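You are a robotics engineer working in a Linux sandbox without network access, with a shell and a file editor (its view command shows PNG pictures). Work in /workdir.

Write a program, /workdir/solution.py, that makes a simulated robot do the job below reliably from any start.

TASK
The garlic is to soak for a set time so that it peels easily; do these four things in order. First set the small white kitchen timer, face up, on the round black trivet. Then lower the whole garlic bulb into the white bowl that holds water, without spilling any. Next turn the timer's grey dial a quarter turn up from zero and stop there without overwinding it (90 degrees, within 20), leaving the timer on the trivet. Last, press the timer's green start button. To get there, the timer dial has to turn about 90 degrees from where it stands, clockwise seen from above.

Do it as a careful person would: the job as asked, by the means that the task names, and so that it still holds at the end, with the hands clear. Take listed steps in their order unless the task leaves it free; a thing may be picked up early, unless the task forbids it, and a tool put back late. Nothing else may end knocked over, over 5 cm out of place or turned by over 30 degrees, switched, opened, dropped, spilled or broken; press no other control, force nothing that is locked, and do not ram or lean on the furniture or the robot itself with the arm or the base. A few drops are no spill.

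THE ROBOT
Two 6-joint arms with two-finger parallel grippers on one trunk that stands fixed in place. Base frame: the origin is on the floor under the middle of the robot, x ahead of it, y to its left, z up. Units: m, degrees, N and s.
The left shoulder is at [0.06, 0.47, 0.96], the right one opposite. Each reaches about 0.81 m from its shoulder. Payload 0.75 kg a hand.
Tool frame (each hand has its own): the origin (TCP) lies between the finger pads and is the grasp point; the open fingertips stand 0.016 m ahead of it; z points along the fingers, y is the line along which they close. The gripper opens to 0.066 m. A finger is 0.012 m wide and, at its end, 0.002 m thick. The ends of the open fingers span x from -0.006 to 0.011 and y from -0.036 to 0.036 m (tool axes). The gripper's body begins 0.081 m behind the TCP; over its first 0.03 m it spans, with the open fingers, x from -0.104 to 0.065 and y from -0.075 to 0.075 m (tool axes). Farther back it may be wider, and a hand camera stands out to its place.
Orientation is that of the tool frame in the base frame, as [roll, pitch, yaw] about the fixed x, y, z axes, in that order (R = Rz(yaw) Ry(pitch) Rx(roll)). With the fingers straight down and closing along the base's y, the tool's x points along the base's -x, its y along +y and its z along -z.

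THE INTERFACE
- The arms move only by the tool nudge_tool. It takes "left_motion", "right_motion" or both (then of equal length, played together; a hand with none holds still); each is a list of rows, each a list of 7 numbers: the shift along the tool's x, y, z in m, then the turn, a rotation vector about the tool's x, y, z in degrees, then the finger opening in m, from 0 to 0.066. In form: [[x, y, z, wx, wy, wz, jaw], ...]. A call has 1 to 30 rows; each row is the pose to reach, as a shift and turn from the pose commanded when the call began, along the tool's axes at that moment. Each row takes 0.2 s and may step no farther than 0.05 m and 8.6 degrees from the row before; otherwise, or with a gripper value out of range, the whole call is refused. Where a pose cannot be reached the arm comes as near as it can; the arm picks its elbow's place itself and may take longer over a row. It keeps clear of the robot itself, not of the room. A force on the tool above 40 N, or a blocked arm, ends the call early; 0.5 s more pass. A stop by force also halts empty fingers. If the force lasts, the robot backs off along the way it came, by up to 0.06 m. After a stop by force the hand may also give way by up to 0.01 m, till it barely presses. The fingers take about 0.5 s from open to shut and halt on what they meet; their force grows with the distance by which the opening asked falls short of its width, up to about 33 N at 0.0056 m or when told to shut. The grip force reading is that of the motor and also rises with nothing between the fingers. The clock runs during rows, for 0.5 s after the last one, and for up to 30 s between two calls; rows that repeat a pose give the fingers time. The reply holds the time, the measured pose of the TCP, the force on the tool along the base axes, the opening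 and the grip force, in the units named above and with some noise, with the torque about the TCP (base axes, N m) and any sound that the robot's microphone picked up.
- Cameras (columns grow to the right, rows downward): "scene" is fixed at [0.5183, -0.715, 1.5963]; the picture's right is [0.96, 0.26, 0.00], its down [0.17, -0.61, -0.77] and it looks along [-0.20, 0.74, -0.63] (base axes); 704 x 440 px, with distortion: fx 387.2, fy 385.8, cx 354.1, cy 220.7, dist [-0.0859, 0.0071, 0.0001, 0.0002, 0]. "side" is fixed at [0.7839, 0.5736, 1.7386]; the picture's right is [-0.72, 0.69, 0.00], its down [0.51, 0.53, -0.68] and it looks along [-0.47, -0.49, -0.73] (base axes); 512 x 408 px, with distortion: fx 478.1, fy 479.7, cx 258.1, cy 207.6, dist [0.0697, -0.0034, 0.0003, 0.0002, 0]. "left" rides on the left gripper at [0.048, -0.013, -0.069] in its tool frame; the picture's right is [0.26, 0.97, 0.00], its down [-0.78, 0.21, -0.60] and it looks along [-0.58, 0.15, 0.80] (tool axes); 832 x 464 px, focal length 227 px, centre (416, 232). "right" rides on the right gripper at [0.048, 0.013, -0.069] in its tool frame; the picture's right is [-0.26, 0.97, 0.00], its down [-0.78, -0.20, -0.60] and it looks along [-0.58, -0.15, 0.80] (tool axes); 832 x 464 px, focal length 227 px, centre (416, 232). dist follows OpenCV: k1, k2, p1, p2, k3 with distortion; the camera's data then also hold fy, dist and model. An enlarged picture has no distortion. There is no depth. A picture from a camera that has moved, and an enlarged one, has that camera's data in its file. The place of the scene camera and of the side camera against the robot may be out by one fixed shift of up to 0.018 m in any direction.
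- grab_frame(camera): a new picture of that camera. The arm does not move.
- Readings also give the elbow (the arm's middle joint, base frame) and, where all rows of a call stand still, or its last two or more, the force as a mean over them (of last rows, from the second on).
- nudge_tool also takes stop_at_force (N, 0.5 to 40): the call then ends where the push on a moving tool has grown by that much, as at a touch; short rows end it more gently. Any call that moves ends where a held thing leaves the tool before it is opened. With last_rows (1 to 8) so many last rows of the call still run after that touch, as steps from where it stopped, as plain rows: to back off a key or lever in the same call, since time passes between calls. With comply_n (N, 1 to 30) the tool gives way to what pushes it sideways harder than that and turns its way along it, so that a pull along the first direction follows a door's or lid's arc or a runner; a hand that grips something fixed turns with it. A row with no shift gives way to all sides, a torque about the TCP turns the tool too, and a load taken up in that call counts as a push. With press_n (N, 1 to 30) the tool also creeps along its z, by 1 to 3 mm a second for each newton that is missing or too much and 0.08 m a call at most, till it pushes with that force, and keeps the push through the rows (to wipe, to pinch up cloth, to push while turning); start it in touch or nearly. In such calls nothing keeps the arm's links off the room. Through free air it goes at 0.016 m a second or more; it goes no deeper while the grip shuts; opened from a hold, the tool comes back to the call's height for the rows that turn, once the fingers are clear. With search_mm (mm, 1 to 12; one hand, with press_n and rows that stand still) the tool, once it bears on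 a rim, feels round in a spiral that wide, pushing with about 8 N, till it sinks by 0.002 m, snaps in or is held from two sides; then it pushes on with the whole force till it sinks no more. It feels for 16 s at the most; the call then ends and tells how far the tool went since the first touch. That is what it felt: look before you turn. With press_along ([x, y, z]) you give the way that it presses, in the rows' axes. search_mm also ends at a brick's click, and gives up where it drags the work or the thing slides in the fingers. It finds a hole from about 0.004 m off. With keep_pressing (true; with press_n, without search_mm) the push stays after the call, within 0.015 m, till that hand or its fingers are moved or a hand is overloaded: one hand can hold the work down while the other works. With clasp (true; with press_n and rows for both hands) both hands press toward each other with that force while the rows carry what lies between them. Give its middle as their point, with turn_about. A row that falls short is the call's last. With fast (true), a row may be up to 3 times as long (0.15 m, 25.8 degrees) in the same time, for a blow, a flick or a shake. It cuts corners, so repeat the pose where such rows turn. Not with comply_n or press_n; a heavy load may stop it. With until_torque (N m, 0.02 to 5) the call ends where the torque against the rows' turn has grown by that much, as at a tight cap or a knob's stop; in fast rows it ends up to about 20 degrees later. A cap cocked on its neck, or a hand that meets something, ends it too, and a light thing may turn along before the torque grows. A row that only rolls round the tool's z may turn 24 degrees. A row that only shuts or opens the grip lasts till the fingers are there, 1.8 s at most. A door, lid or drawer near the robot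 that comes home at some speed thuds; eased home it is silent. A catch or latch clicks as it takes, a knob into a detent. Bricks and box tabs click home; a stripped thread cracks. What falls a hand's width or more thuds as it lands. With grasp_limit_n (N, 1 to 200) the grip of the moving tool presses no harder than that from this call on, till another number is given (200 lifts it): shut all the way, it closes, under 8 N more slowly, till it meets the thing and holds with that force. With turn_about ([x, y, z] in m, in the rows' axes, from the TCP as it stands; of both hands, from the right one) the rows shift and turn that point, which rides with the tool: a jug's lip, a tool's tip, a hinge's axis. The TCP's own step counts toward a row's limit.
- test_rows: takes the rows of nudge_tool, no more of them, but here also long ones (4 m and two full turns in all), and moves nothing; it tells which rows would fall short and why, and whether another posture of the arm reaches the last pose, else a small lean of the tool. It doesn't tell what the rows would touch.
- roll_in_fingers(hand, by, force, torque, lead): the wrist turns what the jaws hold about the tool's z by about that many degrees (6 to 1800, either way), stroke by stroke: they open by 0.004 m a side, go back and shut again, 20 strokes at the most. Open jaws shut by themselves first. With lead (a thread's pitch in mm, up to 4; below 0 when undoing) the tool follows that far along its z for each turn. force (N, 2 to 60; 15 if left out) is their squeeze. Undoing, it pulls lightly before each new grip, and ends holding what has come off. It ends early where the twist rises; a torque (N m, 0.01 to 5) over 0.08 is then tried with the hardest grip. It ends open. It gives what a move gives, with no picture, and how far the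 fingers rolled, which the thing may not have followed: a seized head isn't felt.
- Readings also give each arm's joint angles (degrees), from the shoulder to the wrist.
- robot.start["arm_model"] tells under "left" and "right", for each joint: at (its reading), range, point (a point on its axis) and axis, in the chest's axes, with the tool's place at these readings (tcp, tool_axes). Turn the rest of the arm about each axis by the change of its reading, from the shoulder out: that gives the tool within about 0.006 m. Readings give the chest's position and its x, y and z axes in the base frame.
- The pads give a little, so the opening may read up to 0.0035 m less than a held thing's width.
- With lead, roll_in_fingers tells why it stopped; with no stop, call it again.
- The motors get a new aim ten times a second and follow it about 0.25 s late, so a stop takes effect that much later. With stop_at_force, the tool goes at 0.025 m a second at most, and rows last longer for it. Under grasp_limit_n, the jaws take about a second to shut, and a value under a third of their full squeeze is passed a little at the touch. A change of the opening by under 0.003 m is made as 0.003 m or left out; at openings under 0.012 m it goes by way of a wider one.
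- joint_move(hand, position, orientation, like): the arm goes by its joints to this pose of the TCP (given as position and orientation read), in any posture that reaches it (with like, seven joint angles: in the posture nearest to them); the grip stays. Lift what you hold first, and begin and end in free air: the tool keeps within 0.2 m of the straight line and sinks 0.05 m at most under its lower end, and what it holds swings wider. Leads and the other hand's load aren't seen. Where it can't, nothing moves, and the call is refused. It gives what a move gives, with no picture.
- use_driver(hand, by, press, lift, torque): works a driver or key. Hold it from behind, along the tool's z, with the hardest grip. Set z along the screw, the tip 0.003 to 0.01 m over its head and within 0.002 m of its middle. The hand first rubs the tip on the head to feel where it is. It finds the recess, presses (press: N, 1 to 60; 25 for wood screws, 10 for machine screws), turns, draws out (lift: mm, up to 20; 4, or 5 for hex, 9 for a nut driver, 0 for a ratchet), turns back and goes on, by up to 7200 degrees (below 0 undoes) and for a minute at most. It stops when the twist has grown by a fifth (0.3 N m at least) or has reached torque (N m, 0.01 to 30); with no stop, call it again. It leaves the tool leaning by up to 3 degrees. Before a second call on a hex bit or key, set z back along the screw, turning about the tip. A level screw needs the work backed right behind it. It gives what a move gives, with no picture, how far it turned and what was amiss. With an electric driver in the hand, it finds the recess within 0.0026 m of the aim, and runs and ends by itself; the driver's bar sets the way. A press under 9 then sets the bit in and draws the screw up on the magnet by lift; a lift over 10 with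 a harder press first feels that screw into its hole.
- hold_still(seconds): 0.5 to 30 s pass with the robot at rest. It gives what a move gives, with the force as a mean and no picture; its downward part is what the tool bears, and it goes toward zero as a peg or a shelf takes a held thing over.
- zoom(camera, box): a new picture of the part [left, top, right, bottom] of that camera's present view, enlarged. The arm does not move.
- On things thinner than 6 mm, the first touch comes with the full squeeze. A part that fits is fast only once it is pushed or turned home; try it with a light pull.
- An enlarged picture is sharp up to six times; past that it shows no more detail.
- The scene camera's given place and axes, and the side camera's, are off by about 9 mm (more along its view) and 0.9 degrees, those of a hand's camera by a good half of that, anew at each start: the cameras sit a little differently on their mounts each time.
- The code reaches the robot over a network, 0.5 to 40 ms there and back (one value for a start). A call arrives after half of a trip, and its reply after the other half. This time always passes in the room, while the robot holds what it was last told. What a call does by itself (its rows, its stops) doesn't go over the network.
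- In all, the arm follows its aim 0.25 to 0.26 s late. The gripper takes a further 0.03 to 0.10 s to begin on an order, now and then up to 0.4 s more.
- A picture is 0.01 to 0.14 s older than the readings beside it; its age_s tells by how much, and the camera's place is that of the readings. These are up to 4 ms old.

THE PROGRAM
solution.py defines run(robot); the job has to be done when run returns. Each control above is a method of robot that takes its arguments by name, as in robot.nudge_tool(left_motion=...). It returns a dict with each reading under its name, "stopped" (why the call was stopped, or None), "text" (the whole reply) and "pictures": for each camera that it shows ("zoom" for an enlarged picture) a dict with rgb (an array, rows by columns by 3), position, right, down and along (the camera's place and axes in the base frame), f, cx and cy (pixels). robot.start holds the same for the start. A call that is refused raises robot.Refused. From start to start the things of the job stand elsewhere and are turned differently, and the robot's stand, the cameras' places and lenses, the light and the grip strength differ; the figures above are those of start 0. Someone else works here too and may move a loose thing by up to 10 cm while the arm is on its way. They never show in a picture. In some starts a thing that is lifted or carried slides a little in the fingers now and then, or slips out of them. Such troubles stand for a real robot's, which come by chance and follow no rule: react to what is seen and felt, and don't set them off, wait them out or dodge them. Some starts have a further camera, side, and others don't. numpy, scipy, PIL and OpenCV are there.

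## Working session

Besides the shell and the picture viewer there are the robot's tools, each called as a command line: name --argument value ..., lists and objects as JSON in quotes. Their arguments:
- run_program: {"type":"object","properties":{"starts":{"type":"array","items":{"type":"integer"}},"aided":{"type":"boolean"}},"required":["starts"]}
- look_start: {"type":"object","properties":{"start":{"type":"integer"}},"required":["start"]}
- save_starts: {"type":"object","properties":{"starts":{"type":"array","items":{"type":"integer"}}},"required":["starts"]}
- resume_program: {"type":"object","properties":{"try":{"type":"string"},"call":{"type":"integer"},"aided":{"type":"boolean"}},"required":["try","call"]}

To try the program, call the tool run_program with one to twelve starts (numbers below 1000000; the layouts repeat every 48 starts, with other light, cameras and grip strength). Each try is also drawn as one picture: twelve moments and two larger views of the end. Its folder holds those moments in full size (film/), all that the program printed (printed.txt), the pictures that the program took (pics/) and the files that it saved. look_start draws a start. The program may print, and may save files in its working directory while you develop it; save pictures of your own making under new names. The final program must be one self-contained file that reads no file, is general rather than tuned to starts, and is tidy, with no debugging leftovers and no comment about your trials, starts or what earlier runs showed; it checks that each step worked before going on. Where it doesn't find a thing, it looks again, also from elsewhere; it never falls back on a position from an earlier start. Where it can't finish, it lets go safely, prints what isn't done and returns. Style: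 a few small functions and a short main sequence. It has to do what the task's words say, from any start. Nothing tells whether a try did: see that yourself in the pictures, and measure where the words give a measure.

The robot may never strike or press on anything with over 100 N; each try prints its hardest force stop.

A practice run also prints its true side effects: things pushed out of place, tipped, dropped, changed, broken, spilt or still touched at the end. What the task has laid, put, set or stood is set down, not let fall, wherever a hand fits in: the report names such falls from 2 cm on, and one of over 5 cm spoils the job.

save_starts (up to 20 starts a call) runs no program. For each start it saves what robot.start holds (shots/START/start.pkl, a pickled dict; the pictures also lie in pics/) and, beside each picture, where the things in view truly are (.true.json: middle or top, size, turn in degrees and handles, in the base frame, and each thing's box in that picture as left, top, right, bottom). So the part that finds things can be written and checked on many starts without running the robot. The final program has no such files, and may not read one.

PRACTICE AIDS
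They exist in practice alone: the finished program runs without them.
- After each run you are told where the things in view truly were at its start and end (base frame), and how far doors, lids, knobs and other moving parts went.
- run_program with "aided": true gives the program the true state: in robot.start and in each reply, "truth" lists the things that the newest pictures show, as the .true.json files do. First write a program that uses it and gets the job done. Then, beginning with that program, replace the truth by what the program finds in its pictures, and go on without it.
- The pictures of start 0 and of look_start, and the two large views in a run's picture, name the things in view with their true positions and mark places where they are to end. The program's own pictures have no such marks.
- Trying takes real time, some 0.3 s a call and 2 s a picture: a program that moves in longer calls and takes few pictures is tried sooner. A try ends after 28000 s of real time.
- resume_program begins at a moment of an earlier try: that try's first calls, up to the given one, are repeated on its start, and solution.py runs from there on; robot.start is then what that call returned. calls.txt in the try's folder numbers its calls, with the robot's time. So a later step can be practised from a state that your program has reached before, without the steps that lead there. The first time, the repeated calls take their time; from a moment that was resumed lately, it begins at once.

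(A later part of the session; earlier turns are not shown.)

run_program --starts '[949808,565483,606997,622775,853206,789538,180148,219171,496601,817705,174201,167444]'

```text
start 949808: the program ran to its end; ended at 183 s after 145 calls; force stops 0; side effects: none; picture: runs/032_start949808/film.png
truly, at the start (base frame, m): kitchen timer middle [0.565, -0.341, 0.931], turned -116.0 degrees; trivet middle [0.54, -0.03, 0.929], turned -90.0 degrees; garlic bulb middle [0.438, 0.112, 0.946], turned 24.0 degrees; cereal bowl middle [0.541, 0.261, 0.954], turned 14.0 degrees; timer dial middle [0.555, -0.321, 0.948], turned to 0.0 degrees (shut 0.0, open 300.0); timer start button middle [0.538, -0.351, 0.945], slid to -0.0 (shut 0.0, open 0.002); lid middle [0.705, 0.37, 1.187], turned -120.0 degrees; jar lid middle [0.705, 0.525, 1.02], turned -130.0 degrees; sunflower oil bottle middle [0.705, 0.37, 1.056], turned -120.0 degrees
truly, at the end (base frame, m): kitchen timer middle [0.563, -0.037, 0.949], turned -9.0 degrees; trivet middle [0.538, -0.033, 0.929], turned -92.0 degrees; garlic bulb middle [0.55, 0.259, 0.963], turned 44.0 degrees; cereal bowl middle [0.541, 0.261, 0.954], turned 14.0 degrees; timer dial middle [0.546, -0.053, 0.966], turned to 88.6 degrees (shut 0.0, open 300.0); timer start button middle [0.58, -0.06, 0.963], slid to -0.0 (shut 0.0, open 0.002); lid middle [0.705, 0.37, 1.187], turned -120.0 degrees; jar lid middle [0.705, 0.525, 1.02], turned -130.0 degrees
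truly, parts that move: timer dial turns from 0 (shut) to 300 (open) degrees: 0 at the start, 0 to 88.6 on the way, 88.6 at the end; timer start button slides from 0 (shut) to 2 (open) mm: -0 at the start, -0 to 2.5 on the way, -0 at the end; kitchen scale tare button slides from 0 (shut) to 2 (open) mm: -0 at the start, -0 to -0 on the way, -0 at the end; left pan cupboard door turns from 0 (shut) to 108 (open) degrees: 0 at the start, 0 to 0 on the way, 0 at the end
Setback: the timer is not where it was.

start 565483: the program ran to its end; ended at 171 s after 118 calls; force stops 0; side effects: none; picture: runs/032_start565483/film.png
truly, at the start (base frame, m): kitchen timer middle [0.447, -0.332, 0.931], turned -166.0 degrees; trivet middle [0.419, -0.02, 0.929], turned -83.0 degrees; garlic bulb middle [0.453, 0.147, 0.946], turned -147.0 degrees; cereal bowl middle [0.486, 0.303, 0.954], turned 69.0 degrees; timer dial middle [0.456, -0.311, 0.948], turned to 0.0 degrees (shut 0.0, open 300.0); timer start button middle [0.422, -0.318, 0.945], slid to -0.0 (shut 0.0, open 0.002); lid middle [0.655, 0.37, 1.187], turned -120.0 degrees; jar lid middle [0.655, 0.525, 1.02], turned -130.0 degrees; sunflower oil bottle middle [0.655, 0.37, 1.056], turned -120.0 degrees; garlic paste jar middle [0.655, 0.525, 0.971], turned -130.0 degrees
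truly, at the end (base frame, m): kitchen timer middle [0.418, -0.022, 0.949], turned -2.0 degrees; trivet middle [0.417, -0.022, 0.929], turned -84.0 degrees; garlic bulb middle [0.493, 0.3, 0.964], turned -144.0 degrees; cereal bowl middle [0.486, 0.303, 0.954], turned 69.0 degrees; timer dial middle [0.403, -0.039, 0.966], turned to 86.5 degrees (shut 0.0, open 300.0); timer start button middle [0.438, -0.042, 0.963], slid to -0.0 (shut 0.0, open 0.002); lid middle [0.655, 0.37, 1.187], turned -120.0 degrees; jar lid middle [0.655, 0.525, 1.02], turned -130.0 degrees; sunflower oil bottle middle [0.655, 0.37, 1.056], turned -120.0 degrees; garlic paste jar middle [0.655, 0.525, 0.971], turned -130.0 degrees; kitchen scale tare button middle [0.619, -0.645, 0.939], slid to -0.0 (shut 0.0, open 0.002)
truly, parts that move: timer dial turns from 0 (shut) to 300 (open) degrees: 0 at the start, 0 to 86.5 on the way, 86.5 at the end; timer start button slides from 0 (shut) to 2 (open) mm: -0 at the start, -0 to 2.5 on the way, -0 at the end; kitchen scale tare button slides from 0 (shut) to 2 (open) mm: -0 at the start, -0 to -0 on the way, -0 at the end; top drawer slides from 0 (shut) to 475 (open) mm: 0 at the start, 0 to 0 on the way, 0 at the end
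Setback: the timer is not where it was.

start 606997: the program ran to its end; ended at 147 s after 114 calls; force stops 0; side effects: none; picture: runs/032_start606997/film.png
truly, at the start (base frame, m): kitchen timer middle [0.506, -0.224, 0.931], turned 70.0 degrees; trivet middle [0.453, -0.05, 0.929], turned 94.0 degrees; garlic bulb middle [0.451, 0.156, 0.946], turned 1.0 degrees; cereal bowl middle [0.417, 0.302, 0.954], turned 150.0 degrees; timer dial middle [0.518, -0.243, 0.948], turned to 0.0 degrees (shut 0.0, open 300.0); timer start button middle [0.532, -0.211, 0.945], slid to -0.0 (shut 0.0, open 0.002); lid middle [0.655, 0.42, 1.187], turned -120.0 degrees; sunflower oil bottle middle [0.655, 0.42, 1.056], turned -120.0 degrees; jar lid middle [0.655, 0.575, 1.02], turned -130.0 degrees; kitchen scale tare button middle [0.619, -0.595, 0.939], slid to -0.0 (shut 0.0, open 0.002); garlic paste jar middle [0.655, 0.575, 0.971], turned -130.0 degrees
truly, at the end (base frame, m): kitchen timer middle [0.448, -0.044, 0.949], turned 180.0 degrees; trivet middle [0.455, -0.049, 0.929], turned 92.0 degrees; garlic bulb middle [0.426, 0.302, 0.963], turned 16.0 degrees; cereal bowl middle [0.417, 0.302, 0.954], turned 150.0 degrees; timer dial middle [0.462, -0.026, 0.966], turned to 88.8 degrees (shut 0.0, open 300.0); timer start button middle [0.427, -0.024, 0.963], slid to -0.0 (shut 0.0, open 0.002); lid middle [0.655, 0.42, 1.187], turned -120.0 degrees; sunflower oil bottle middle [0.655, 0.42, 1.056], turned -120.0 degrees; jar lid middle [0.655, 0.575, 1.02], turned -130.0 degrees; kitchen scale tare button middle [0.619, -0.595, 0.939], slid to -0.0 (shut 0.0, open 0.002); garlic paste jar middle [0.655, 0.575, 0.971], turned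 -130.0 degrees
truly, parts that move: timer dial turns from 0 (shut) to 300 (open) degrees: 0 at the start, 0 to 88.8 on the way, 88.8 at the end; timer start button slides from 0 (shut) to 2 (open) mm: -0 at the start, -0 to 2.5 on the way, -0 at the end; kitchen scale tare button slides from 0 (shut) to 2 (open) mm: -0 at the start, -0 to -0 on the way, -0 at the end

start 622775: the program ran to its end; ended at 136 s after 104 calls; force stops 0; side effects: none; picture: runs/032_start622775/film.png
truly, at the start (base frame, m): kitchen timer middle [0.415, -0.243, 0.931], turned 97.0 degrees; trivet middle [0.395, -0.092, 0.929], turned -179.0 degrees; garlic bulb middle [0.509, 0.092, 0.946], turned -155.0 degrees; cereal bowl middle [0.415, 0.253, 0.954], turned 167.0 degrees; timer dial middle [0.435, -0.255, 0.948], turned to 0.0 degrees (shut 0.0, open 300.0); timer start button middle [0.432, -0.22, 0.945], slid to -0.0 (shut 0.0, open 0.002); lid middle [0.655, 0.32, 1.187], turned -120.0 degrees; jar lid middle [0.655, 0.475, 1.02], turned -130.0 degrees; sunflower oil bottle middle [0.655, 0.32, 1.056], turned -120.0 degrees; garlic paste jar middle [0.655, 0.475, 0.971], turned -130.0 degrees
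truly, at the end (base frame, m): kitchen timer middle [0.394, -0.091, 0.949], turned 168.0 degrees; trivet middle [0.395, -0.093, 0.929], turned -180.0 degrees; garlic bulb middle [0.424, 0.25, 0.963], turned -146.0 degrees; cereal bowl middle [0.415, 0.253, 0.954], turned 167.0 degrees; timer dial middle [0.411, -0.076, 0.966], turned to 85.5 degrees (shut 0.0, open 300.0); timer start button middle [0.377, -0.067, 0.963], slid to -0.0 (shut 0.0, open 0.002); lid middle [0.655, 0.32, 1.187], turned -120.0 degrees; jar lid middle [0.655, 0.475, 1.02], turned -130.0 degrees; sunflower oil bottle middle [0.655, 0.32, 1.056], turned -120.0 degrees; garlic paste jar middle [0.655, 0.475, 0.971], turned -130.0 degrees
truly, parts that move: timer dial turns from 0 (shut) to 300 (open) degrees: 0 at the start, 0 to 85.5 on the way, 85.5 at the end; timer start button slides from 0 (shut) to 2 (open) mm: -0 at the start, -0 to 2.5 on the way, -0 at the end

start 853206: the program ran to its end; ended at 166 s after 125 calls; force stops 0; side effects: none; picture: runs/032_start853206/film.png
truly, at the start (base frame, m): kitchen timer middle [0.637, -0.287, 0.931], turned 168.0 degrees; trivet middle [0.563, -0.044, 0.929], turned 67.0 degrees; garlic bulb middle [0.518, 0.117, 0.946], turned 2.0 degrees; cereal bowl middle [0.623, 0.284, 0.954], turned 18.0 degrees; timer dial middle [0.654, -0.272, 0.948], turned to 0.0 degrees (shut 0.0, open 300.0); timer start button middle [0.621, -0.263, 0.945], slid to -0.0 (shut 0.0, open 0.002)
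truly, at the end (base frame, m): kitchen timer middle [0.553, -0.051, 0.949], turned 168.0 degrees; trivet middle [0.562, -0.046, 0.929], turned 66.0 degrees; garlic bulb middle [0.639, 0.279, 0.964], turned 22.0 degrees; cereal bowl middle [0.623, 0.284, 0.954], turned 18.0 degrees; timer dial middle [0.57, -0.037, 0.966], turned to 89.7 degrees (shut 0.0, open 300.0); timer start button middle [0.536, -0.027, 0.963], slid to -0.0 (shut 0.0, open 0.002)
truly, parts that move: timer dial turns from 0 (shut) to 300 (open) degrees: 0 at the start, 0 to 89.7 on the way, 89.7 at the end; timer start button slides from 0 (shut) to 2 (open) mm: -0 at the start, -0 to 2.5 on the way, -0 at the end; kitchen scale tare button slides from 0 (shut) to 2 (open) mm: -0 at the start, -0 to -0 on the way, -0 at the end; left pan cupboard door turns from 0 (shut) to 108 (open) degrees: 0 at the start, 0 to 0 on the way, 0 at the end; top drawer slides from 0 (shut) to 475 (open) mm: 0 at the start, 0 to 0 on the way, 0 at the end

start 789538: the program ran to its end; ended at 161 s after 127 calls; force stops 0; side effects: none; picture: runs/032_start789538/film.png
truly, at the start (base frame, m): kitchen timer middle [0.513, -0.28, 0.931], turned -170.0 degrees; trivet middle [0.49, -0.03, 0.929], turned -90.0 degrees; garlic bulb middle [0.453, 0.165, 0.946], turned 11.0 degrees; cereal bowl middle [0.479, 0.323, 0.954], turned -99.0 degrees; timer dial middle [0.524, -0.26, 0.948], turned to 0.0 degrees (shut 0.0, open 300.0); timer start button middle [0.489, -0.264, 0.945], slid to -0.0 (shut 0.0, open 0.002); lid middle [0.655, 0.37, 1.187], turned -120.0 degrees; jar lid middle [0.655, 0.525, 1.02], turned -130.0 degrees; sunflower oil bottle middle [0.655, 0.37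, 1.056], turned -120.0 degrees; garlic paste jar middle [0.655, 0.525, 0.971], turned -130.0 degrees
truly, at the end (base frame, m): kitchen timer middle [0.472, -0.032, 0.949], turned 170.0 degrees; trivet middle [0.49, -0.03, 0.929], turned -92.0 degrees; garlic bulb middle [0.488, 0.322, 0.963], turned 31.0 degrees; cereal bowl middle [0.479, 0.323, 0.954], turned -99.0 degrees; timer dial middle [0.489, -0.017, 0.966], turned to 88.5 degrees (shut 0.0, open 300.0); timer start button middle [0.455, -0.008, 0.963], slid to -0.0 (shut 0.0, open 0.002); lid middle [0.655, 0.37, 1.187], turned -120.0 degrees; jar lid middle [0.655, 0.525, 1.02], turned -130.0 degrees; sunflower oil bottle middle [0.655, 0.37, 1.056], turned -120.0 degrees; garlic paste jar middle [0.655, 0.525, 0.971], turned -130.0 degrees; kitchen scale tare button middle [0.619, -0.645, 0.939], slid to -0.0 (shut 0.0, open 0.002)
truly, parts that move: timer dial turns from 0 (shut) to 300 (open) degrees: 0 at the start, 0 to 88.5 on the way, 88.5 at the end; timer start button slides from 0 (shut) to 2 (open) mm: -0 at the start, -0 to 2.5 on the way, -0 at the end; kitchen scale tare button slides from 0 (shut) to 2 (open) mm: -0 at the start, -0 to -0 on the way, -0 at the end

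start 180148: the program ran to its end; ended at 167 s after 126 calls; force stops 0; side effects: none; picture: runs/032_start180148/film.png
truly, at the start (base frame, m): kitchen timer middle [0.494, -0.347, 0.931], turned -124.0 degrees; trivet middle [0.505, -0.173, 0.929], turned 84.0 degrees; garlic bulb middle [0.648, 0.087, 0.946], turned -173.0 degrees; cereal bowl middle [0.507, 0.318, 0.954], turned -40.0 degrees; timer dial middle [0.487, -0.325, 0.948], turned to 0.0 degrees (shut 0.0, open 300.0); timer start button middle [0.466, -0.353, 0.945], slid to -0.0 (shut 0.0, open 0.002)
truly, at the end (base frame, m): kitchen timer middle [0.507, -0.173, 0.949], turned -30.0 degrees; trivet middle [0.505, -0.173, 0.929], turned 84.0 degrees; garlic bulb middle [0.515, 0.317, 0.963], turned -157.0 degrees; cereal bowl middle [0.507, 0.318, 0.954], turned -40.0 degrees; timer dial middle [0.486, -0.181, 0.966], turned to 91.2 degrees (shut 0.0, open 300.0); timer start button middle [0.516, -0.201, 0.963], slid to -0.0 (shut 0.0, open 0.002)
truly, parts that move: timer dial turns from 0 (shut) to 300 (open) degrees: 0 at the start, 0 to 91.2 on the way, 91.2 at the end; timer start button slides from 0 (shut) to 2 (open) mm: -0 at the start, -0 to 2.5 on the way, -0 at the end; kitchen scale tare button slides from 0 (shut) to 2 (open) mm: -0 at the start, -0 to -0 on the way, -0 at the end; second drawer slides from 0 (shut) to 475 (open) mm: 0 at the start, 0 to 0 on the way, 0 at the end
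Setback: the timer is not where it was.

start 219171: the program ran to its end; ended at 165 s after 125 calls; force stops 0; side effects: none; picture: runs/032_start219171/film.png
truly, at the start (base frame, m): kitchen timer middle [0.449, -0.308, 0.931], turned 70.0 degrees; trivet middle [0.447, -0.002, 0.929], turned -173.0 degrees; garlic bulb middle [0.451, 0.156, 0.946], turned 102.0 degrees; cereal bowl middle [0.409, 0.309, 0.954], turned 43.0 degrees; timer dial middle [0.461, -0.327, 0.948], turned to 0.0 degrees (shut 0.0, open 300.0); timer start button middle [0.475, -0.295, 0.945], slid to -0.0 (shut 0.0, open 0.002); lid middle [0.655, 0.42, 1.187], turned -120.0 degrees; sunflower oil bottle middle [0.655, 0.42, 1.056], turned -120.0 degrees; jar lid middle [0.655, 0.575, 1.02], turned -130.0 degrees; garlic paste jar middle [0.655, 0.575, 0.971], turned -130.0 degrees
truly, at the end (base frame, m): kitchen timer middle [0.464, 0.001, 0.949], turned 9.0 degrees; trivet middle [0.445, -0.005, 0.929], turned -175.0 degrees; garlic bulb middle [0.415, 0.307, 0.963], turned 116.0 degrees; cereal bowl middle [0.409, 0.309, 0.954], turned 43.0 degrees; timer dial middle [0.453, -0.019, 0.966], turned to 86.5 degrees (shut 0.0, open 300.0); timer start button middle [0.488, -0.015, 0.963], slid to -0.0 (shut 0.0, open 0.002); lid middle [0.655, 0.42, 1.187], turned -120.0 degrees; sunflower oil bottle middle [0.655, 0.42, 1.056], turned -120.0 degrees; jar lid middle [0.655, 0.575, 1.02], turned -130.0 degrees; kitchen scale tare button middle [0.619, -0.595, 0.939], slid to -0.0 (shut 0.0, open 0.002); garlic paste jar middle [0.655, 0.575, 0.971], turned -130.0 degrees
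truly, parts that move: timer dial turns from 0 (shut) to 300 (open) degrees: 0 at the start, 0 to 86.7 on the way, 86.5 at the end; timer start button slides from 0 (shut) to 2 (open) mm: -0 at the start, -0 to 2.5 on the way, -0 at the end; kitchen scale tare button slides from 0 (shut) to 2 (open) mm: -0 at the start, -0 to -0 on the way, -0 at the end; left pan cupboard door turns from 0 (shut) to 108 (open) degrees: 0 at the start, 0 to 0 on the way, 0 at the end
Setback: the timer is not where it was.

start 496601: the program ran to its end; ended at 138 s after 106 calls; force stops 0; side effects: none; picture: runs/032_start496601/film.png
truly, at the start (base frame, m): kitchen timer middle [0.474, -0.288, 0.931], turned -63.0 degrees; trivet middle [0.432, -0.092, 0.929], turned 72.0 degrees; garlic bulb middle [0.357, 0.128, 0.946], turned -111.0 degrees; cereal bowl middle [0.46, 0.277, 0.954], turned -85.0 degrees; timer dial middle [0.452, -0.284, 0.948], turned to 0.0 degrees (shut 0.0, open 300.0); timer start button middle [0.466, -0.316, 0.945], slid to -0.0 (shut 0.0, open 0.002); lid middle [0.655, 0.32, 1.187], turned -120.0 degrees; jar lid middle [0.655, 0.475, 1.02], turned -130.0 degrees; sunflower oil bottle middle [0.655, 0.32, 1.056], turned -120.0 degrees; garlic paste jar middle [0.655, 0.475, 0.971], turned -130.0 degrees
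truly, at the end (base frame, m): kitchen timer middle [0.436, -0.094, 0.949], turned -29.0 degrees; trivet middle [0.433, -0.091, 0.929], turned 72.0 degrees; garlic bulb middle [0.467, 0.273, 0.963], turned -85.0 degrees; cereal bowl middle [0.46, 0.277, 0.954], turned -85.0 degrees; timer dial middle [0.415, -0.103, 0.966], turned to 82.9 degrees (shut 0.0, open 300.0); timer start button middle [0.445, -0.121, 0.963], slid to -0.0 (shut 0.0, open 0.002); lid middle [0.655, 0.32, 1.187], turned -120.0 degrees; jar lid middle [0.655, 0.475, 1.02], turned -130.0 degrees; sunflower oil bottle middle [0.655, 0.32, 1.056], turned -120.0 degrees; garlic paste jar middle [0.655, 0.475, 0.971], turned -130.0 degrees
truly, parts that move: timer dial turns from 0 (shut) to 300 (open) degrees: 0 at the start, 0 to 82.9 on the way, 82.9 at the end; timer start button slides from 0 (shut) to 2 (open) mm: -0 at the start, -0 to 2.5 on the way, -0 at the end; left pan cupboard door turns from 0 (shut) to 108 (open) degrees: 0 at the start, 0 to 0 on the way, 0 at the end; top drawer slides from 0 (shut) to 475 (open) mm: 0 at the start, 0 to 0 on the way, 0 at the end

start 817705: the program ran to its end; ended at 154 s after 109 calls; force stops 0; side effects: none; picture: runs/032_start817705/film.png
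truly, at the start (base frame, m): kitchen timer middle [0.556, -0.227, 0.931], turned 114.0 degrees; trivet middle [0.471, -0.029, 0.929], turned -171.0 degrees; garlic bulb middle [0.431, 0.117, 0.946], turned -177.0 degrees; cereal bowl middle [0.513, 0.276, 0.954], turned 66.0 degrees; timer dial middle [0.578, -0.232, 0.948], turned to 0.0 degrees (shut 0.0, open 300.0); timer start button middle [0.566, -0.2, 0.945], slid to -0.0 (shut 0.0, open 0.002); lid middle [0.705, 0.37, 1.187], turned -120.0 degrees; jar lid middle [0.705, 0.525, 1.02], turned -130.0 degrees; sunflower oil bottle middle [0.705, 0.37, 1.056], turned -120.0 degrees
truly, at the end (base frame, m): kitchen timer middle [0.467, -0.027, 0.949], turned 179.0 degrees; trivet middle [0.473, -0.028, 0.929], turned -173.0 degrees; garlic bulb middle [0.521, 0.272, 0.963], turned -155.0 degrees; cereal bowl middle [0.513, 0.276, 0.954], turned 66.0 degrees; timer dial middle [0.481, -0.01, 0.966], turned to 85.8 degrees (shut 0.0, open 300.0); timer start button middle [0.446, -0.007, 0.963], slid to -0.0 (shut 0.0, open 0.002); lid middle [0.705, 0.37, 1.187], turned -120.0 degrees; jar lid middle [0.705, 0.525, 1.02], turned -130.0 degrees; sunflower oil bottle middle [0.705, 0.37, 1.056], turned -120.0 degrees
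truly, parts that move: timer dial turns from 0 (shut) to 300 (open) degrees: 0 at the start, 0 to 85.8 on the way, 85.8 at the end; timer start button slides from 0 (shut) to 2 (open) mm: -0 at the start, -0 to 2.5 on the way, -0 at the end; left pan cupboard door turns from 0 (shut) to 108 (open) degrees: 0 at the start, 0 to 0 on the way, 0 at the end; top drawer slides from 0 (shut) to 475 (open) mm: 0 at the start, 0 to 0 on the way, 0 at the end

start 174201: the program ran to its end; ended at 142 s after 110 calls; force stops 0; side effects: none; picture: runs/032_start174201/film.png
truly, at the start (base frame, m): kitchen timer middle [0.517, -0.327, 0.931], turned 150.0 degrees; trivet middle [0.519, -0.155, 0.929], turned 0.0 degrees; garlic bulb middle [0.526, 0.078, 0.946], turned -60.0 degrees; cereal bowl middle [0.518, 0.318, 0.954], turned 12.0 degrees; timer dial middle [0.538, -0.318, 0.948], turned to 0.0 degrees (shut 0.0, open 300.0); timer start button middle [0.509, -0.299, 0.945], slid to -0.0 (shut 0.0, open 0.002)
truly, at the end (base frame, m): kitchen timer middle [0.521, -0.158, 0.949], turned 159.0 degrees; trivet middle [0.518, -0.156, 0.929], turned -1.0 degrees; garlic bulb middle [0.526, 0.315, 0.963], turned -40.0 degrees; cereal bowl middle [0.518, 0.318, 0.954], turned 12.0 degrees; timer dial middle [0.541, -0.147, 0.966], turned to 89.1 degrees (shut 0.0, open 300.0); timer start button middle [0.509, -0.132, 0.963], slid to -0.0 (shut 0.0, open 0.002)
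truly, parts that move: timer dial turns from 0 (shut) to 300 (open) degrees: 0 at the start, 0 to 89.1 on the way, 89.1 at the end; timer start button slides from 0 (shut) to 2 (open) mm: -0 at the start, -0 to 2.5 on the way, -0 at the end; left pan cupboard door turns from 0 (shut) to 108 (open) degrees: 0 at the start, 0 to 0 on the way, 0 at the end; top drawer slides from 0 (shut) to 475 (open) mm: 0 at the start, 0 to 0 on the way, 0 at the end; second drawer slides from 0 (shut) to 475 (open) mm: 0 at the start, 0 to 0 on the way, 0 at the end

start 167444: the program ran to its end; ended at 168 s after 127 calls; force stops 0; side effects: none; picture: runs/032_start167444/film.png
truly, at the start (base frame, m): kitchen timer middle [0.434, -0.288, 0.931], turned -115.0 degrees; trivet middle [0.446, -0.074, 0.929], turned -108.0 degrees; garlic bulb middle [0.508, 0.149, 0.946], turned 161.0 degrees; cereal bowl middle [0.443, 0.31, 0.954], turned 174.0 degrees; timer dial middle [0.424, -0.268, 0.948], turned to 0.0 degrees (shut 0.0, open 300.0); timer start button middle [0.407, -0.298, 0.945], slid to -0.0 (shut 0.0, open 0.002); lid middle [0.655, 0.42, 1.187], turned -120.0 degrees; sunflower oil bottle middle [0.655, 0.42, 1.056], turned -120.0 degrees; jar lid middle [0.655, 0.575, 1.02], turned -130.0 degrees; garlic paste jar middle [0.655, 0.575, 0.971], turned -130.0 degrees
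truly, at the end (base frame, m): kitchen timer middle [0.452, -0.082, 0.949], turned -20.0 degrees; trivet middle [0.446, -0.074, 0.929], turned -109.0 degrees; garlic bulb middle [0.449, 0.31, 0.963], turned 171.0 degrees; cereal bowl middle [0.443, 0.31, 0.954], turned 174.0 degrees; timer dial middle [0.433, -0.095, 0.966], turned to 88.7 degrees (shut 0.0, open 300.0); timer start button middle [0.465, -0.108, 0.963], slid to -0.0 (shut 0.0, open 0.002); lid middle [0.655, 0.42, 1.187], turned -120.0 degrees; sunflower oil bottle middle [0.655, 0.42, 1.056], turned -120.0 degrees; jar lid middle [0.655, 0.575, 1.02], turned -130.0 degrees; kitchen scale tare button middle [0.619, -0.595, 0.939], slid to -0.0 (shut 0.0, open 0.002); garlic paste jar middle [0.655, 0.575, 0.971], turned -130.0 degrees
truly, parts that move: timer dial turns from 0 (shut) to 300 (open) degrees: 0 at the start, 0 to 88.7 on the way, 88.7 at the end; timer start button slides from 0 (shut) to 2 (open) mm: -0 at the start, -0 to 2.5 on the way, -0 at the end; kitchen scale tare button slides from 0 (shut) to 2 (open) mm: -0 at the start, -0 to -0 on the way, -0 at the end
```

```bash
cd /workdir; cat dev/ends.py; cat runs/029_*/printed.txt runs/03[0-2]_*/printed.txt | sort | uniq -c; grep -l "left the tool" runs/029_*/printed.txt runs/03[0-2]_*/printed.txt; grep -l "not where" runs/029_*/printed.txt runs/03[0-2]_*/printed.txt | wc -l; cmp solution.py runs/032_start167444/solution.py && echo same; python3 dev/ends.py 031 032
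```

```text
from PIL import Image, ImageDraw
import glob,sys
ds=sorted(sum([glob.glob(f'/workdir/runs/{p}_start*') for p in sys.argv[1:]],[]))
W,H=480,300; cols=4
M=Image.new('RGB',(W*cols,H*((len(ds)+cols-1)//cols)))
for i,d in enumerate(ds):
    im=Image.open(sorted(glob.glob(d+'/film/*.png'))[-1]).convert('RGB').resize((W,H))
    ImageDraw.Draw(im).text((4,4),d.split('/')[-1],fill=(255,255,0))
    M.paste(im,(W*(i%cols),H*(i//cols)))
M.save('/workdir/pics/ends.png')
      2 Setback: stopped in row 5 (right hand): the held thing left the tool; the commanded pose is now the measured one.
      1 Setback: the fingers have shut to 0.000 m instead of 0.0065 m.
     11 Setback: the timer is not where it was.
runs/030_start544248/printed.txt
runs/030_start777974/printed.txt
11
same
```

View /workdir/pics/ends.png

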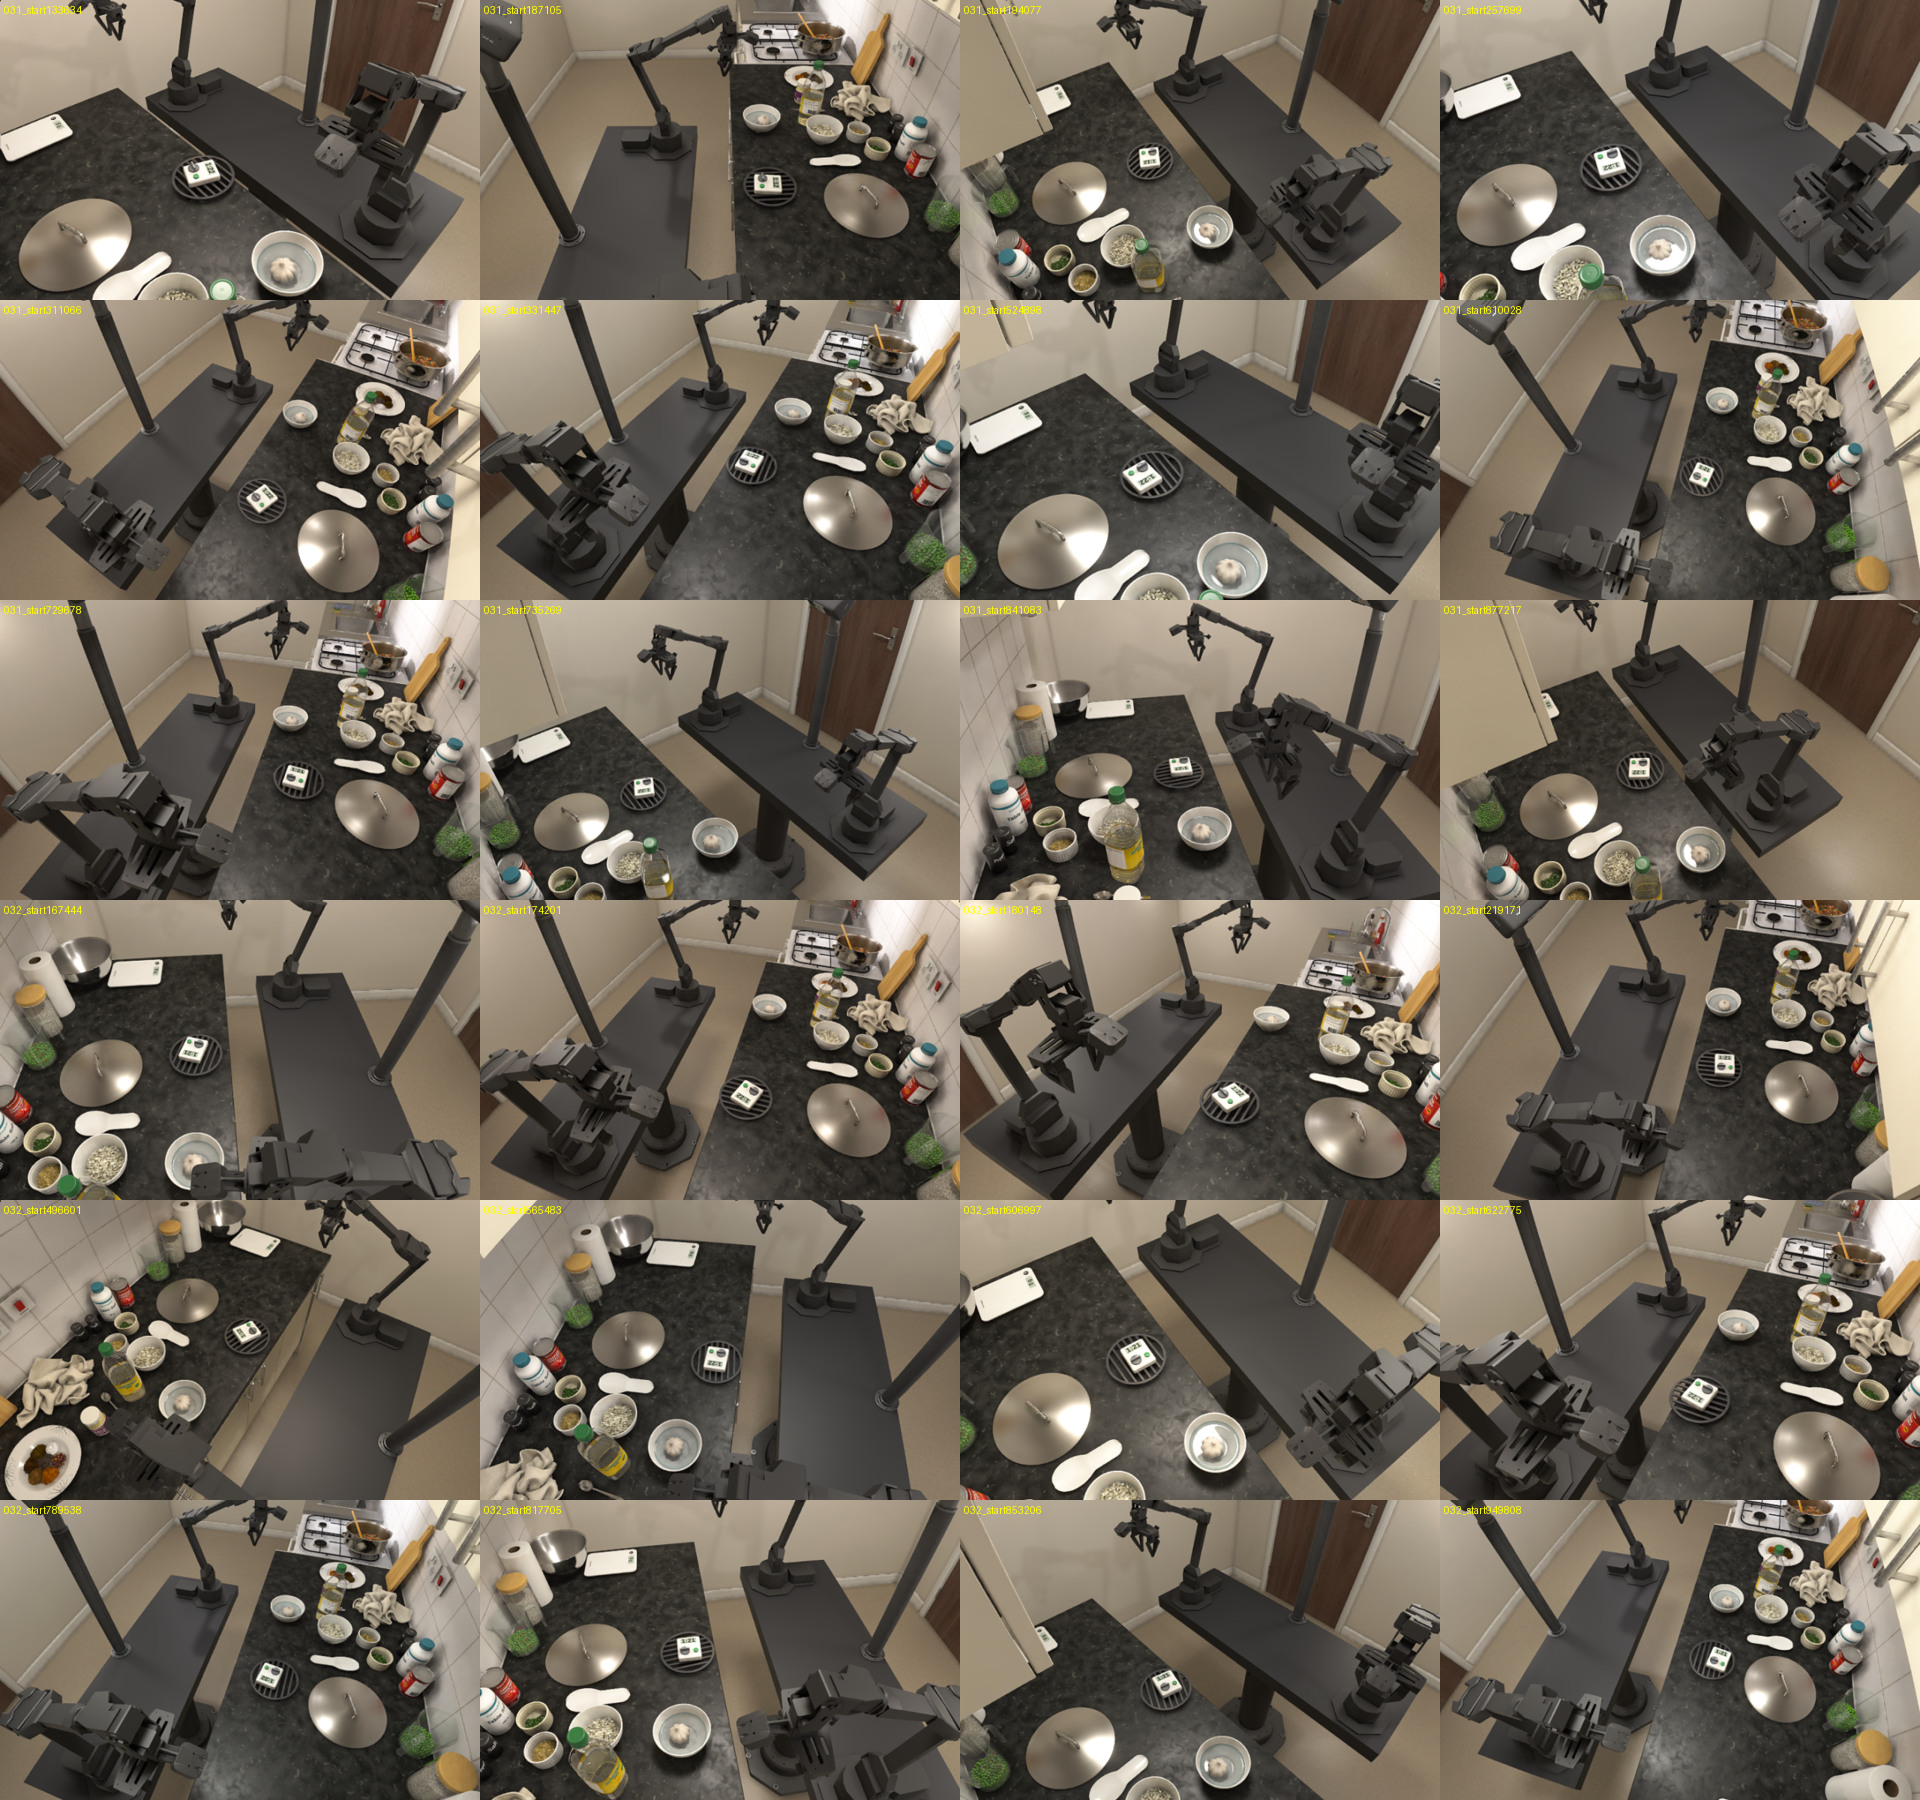

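```bash
cd /workdir; python3 dev/ends.py 029 030; grep -n "#" solution.py | cut -c1-140; sed -n 1,6p solution.py; tail -15 solution.py
```

```text
20:# ---------------------------------------------------------------- geometry
71:# ---------------------------------------------------------------- the things
72:# A model is a list of convex parts: (points, picture channel, +1 if brighter inside, edge samples).
84:# The timer's frame lies in the middle of its face, with y towards the display, where the dial points at zero.
96:# A finger, from its tip back, as cross-sections: z, and the spans in x and y. The hand's frame lies between the tips.
107:# ---------------------------------------------------------------- seeing
358:# ---------------------------------------------------------------- moving
361:FRICTION = np.array([0.17, 0.95, 0.45, 0.15, 0.3, 0.2])  # how far each joint trails its command
362:STIFFNESS = np.radians([130, 160, 170, 40, 55, 10])  # N m per degree
604:# ---------------------------------------------------------------- finding and approaching
606:# For each thing: its finder, the height of its frame, and the radius and top that the hands keep clear of.
730:        if name == "timer" and not self.shunned:  # the hand's shadow hides the garlic by now, and may hide the timer
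746:# ---------------------------------------------------------------- the four steps
748:RIDGE_WIDTHS = (0.0065, 0.03)  # taken by its sides, or by its ends
750:HOLD_DOWN = 9  # newtons on the dial while it is wound
751:CENTRED, STILL_ON = 0.032, 0.05  # how far off the trivet's middle the timer may be when set down, and later on
752:CARRIED, AFLOAT = 0.038, -0.026  # heights of the garlic's middle over the bowl's rim
753:PAST_MIDDLE = 0.011  # how far the fingertips reach past the garlic's middle
"""Sets the timer on the trivet, soaks the garlic, winds the dial a quarter turn and presses start.

The fixed cameras tell roughly where things are. The hand cameras, calibrated on the fingers, guide
the hands by fitting models of the things to their outlines. Lengths in m, angles in degrees.
"""
from contextlib import contextmanager, suppress
    for name in ["bowl"] + [name for name in THINGS if name not in kitchen.places]:
        with kitchen.attempt():
            kitchen.locate(name)


def run(robot):
    kitchen = Kitchen(robot)
    survey(kitchen)
    for number, (_, is_done, action) in enumerate(STEPS):
        if not complete(kitchen, is_done, action):
            print("Not done:", "; ".join(name for name, *_ in STEPS[number:]))
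            break
    for arm in kitchen.arms:
        with kitchen.attempt():
            arm.park()
```

View /workdir/pics/ends.png

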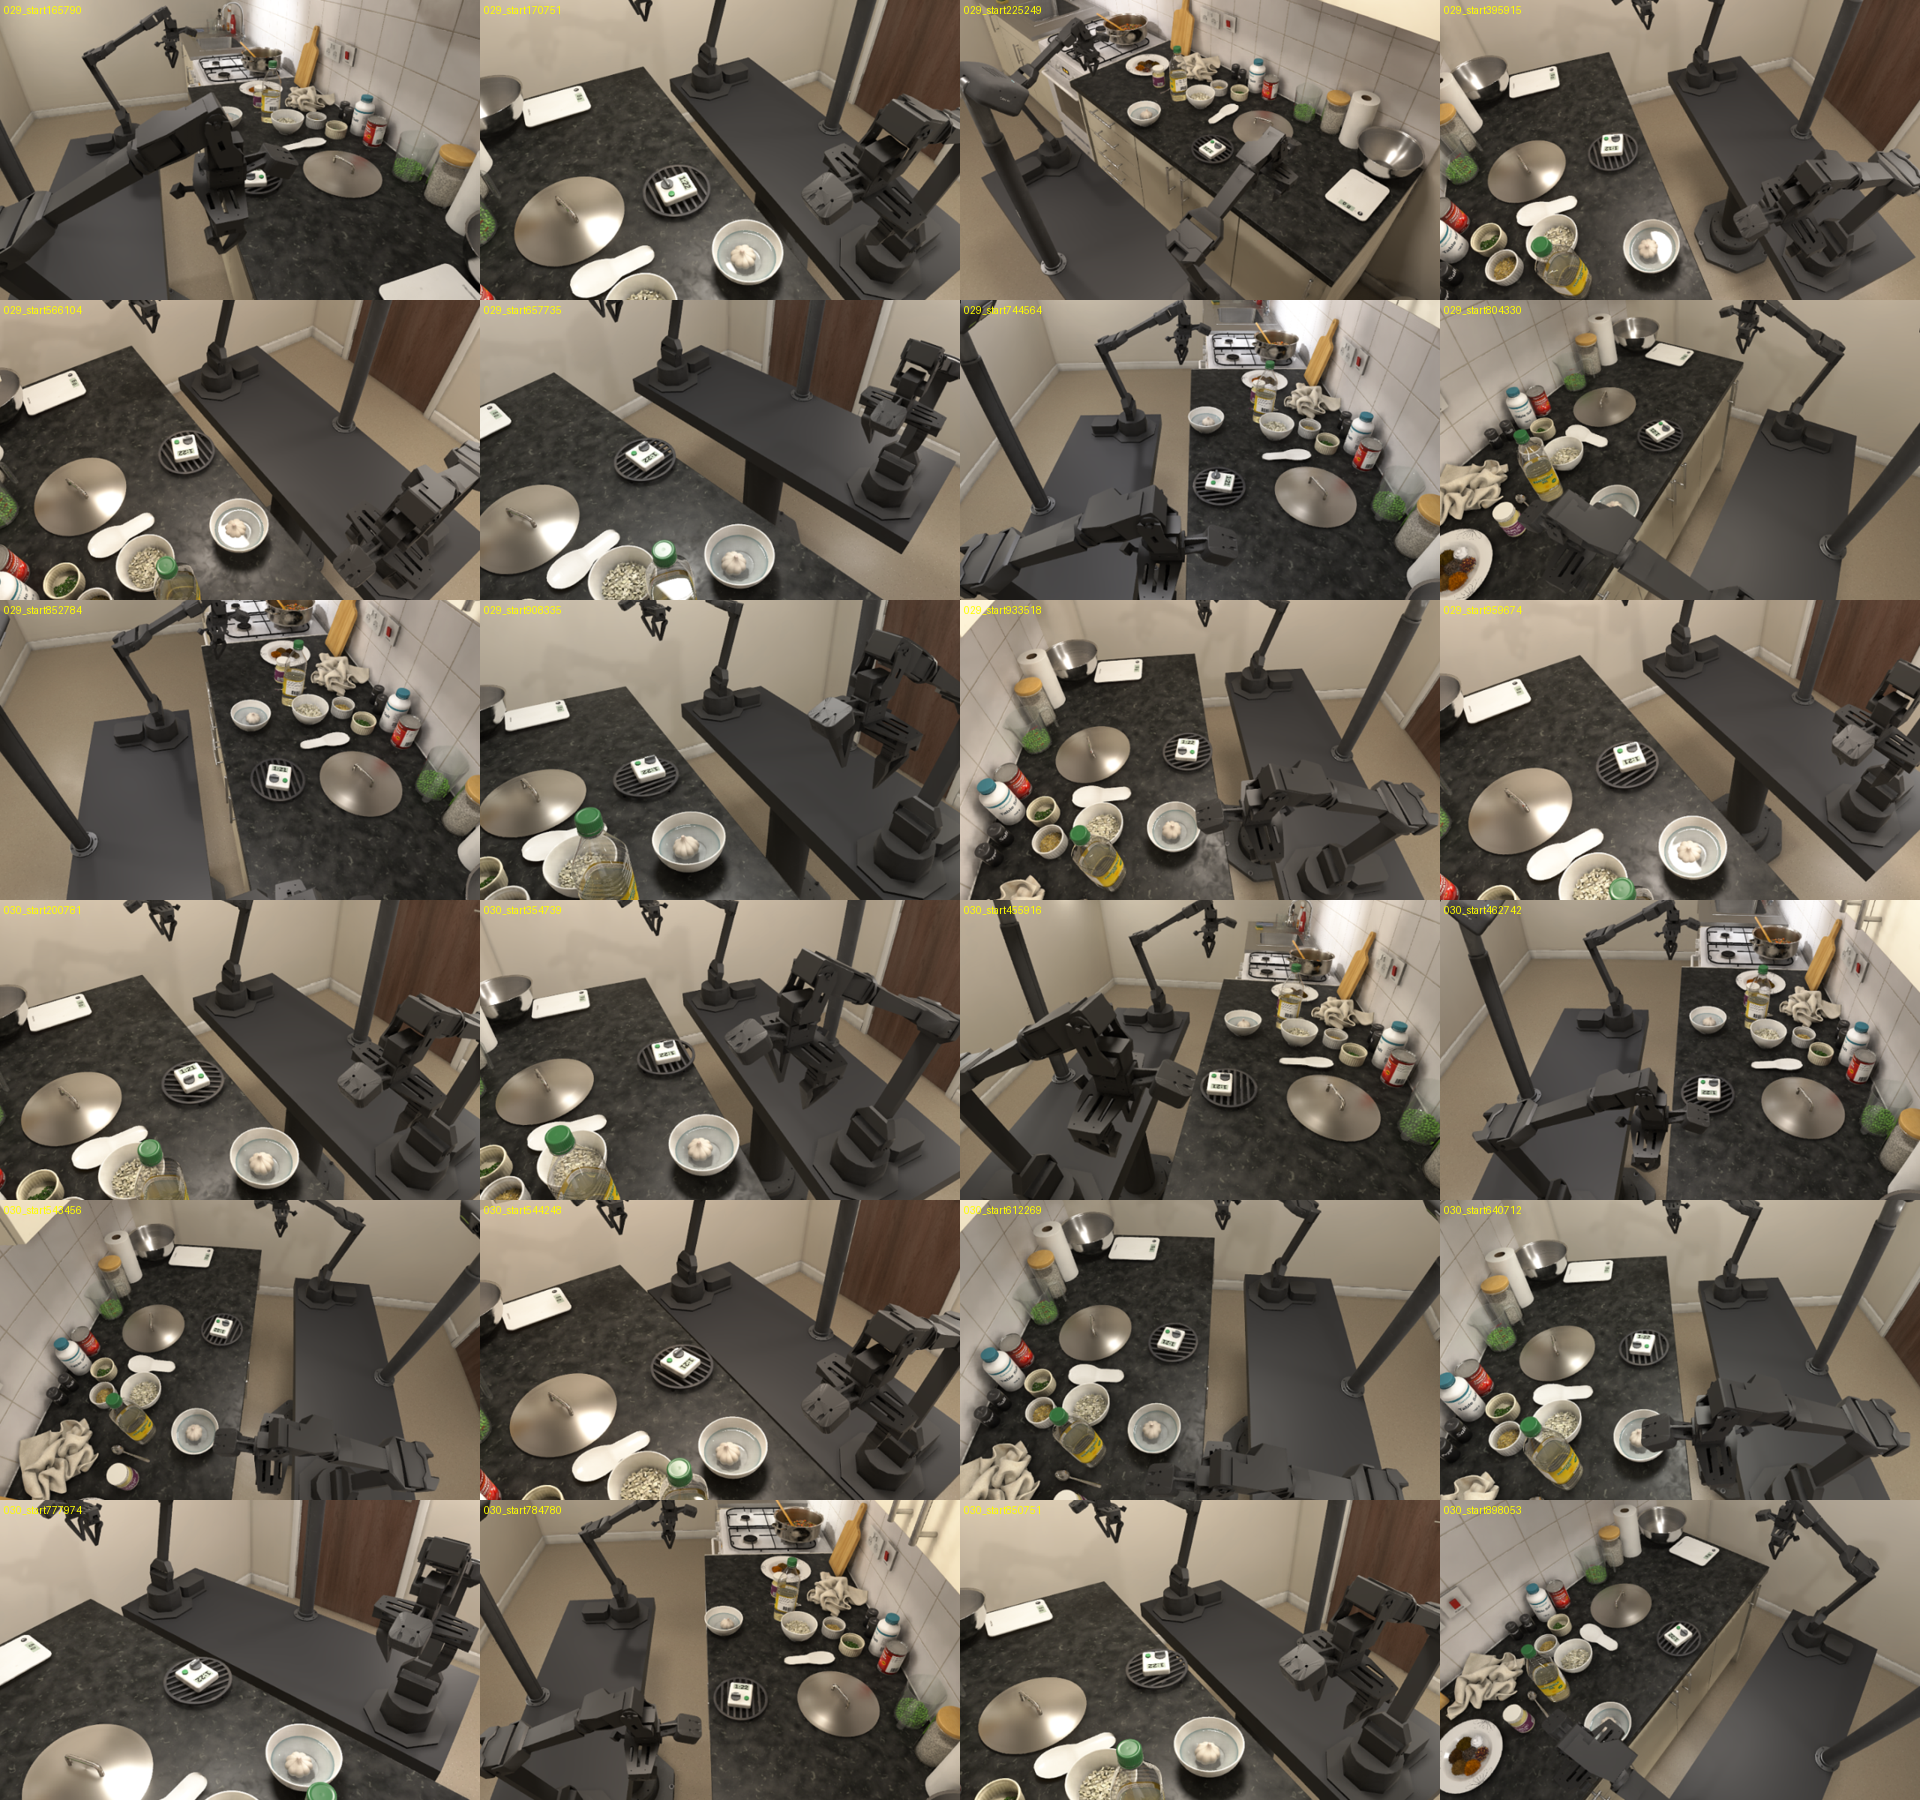

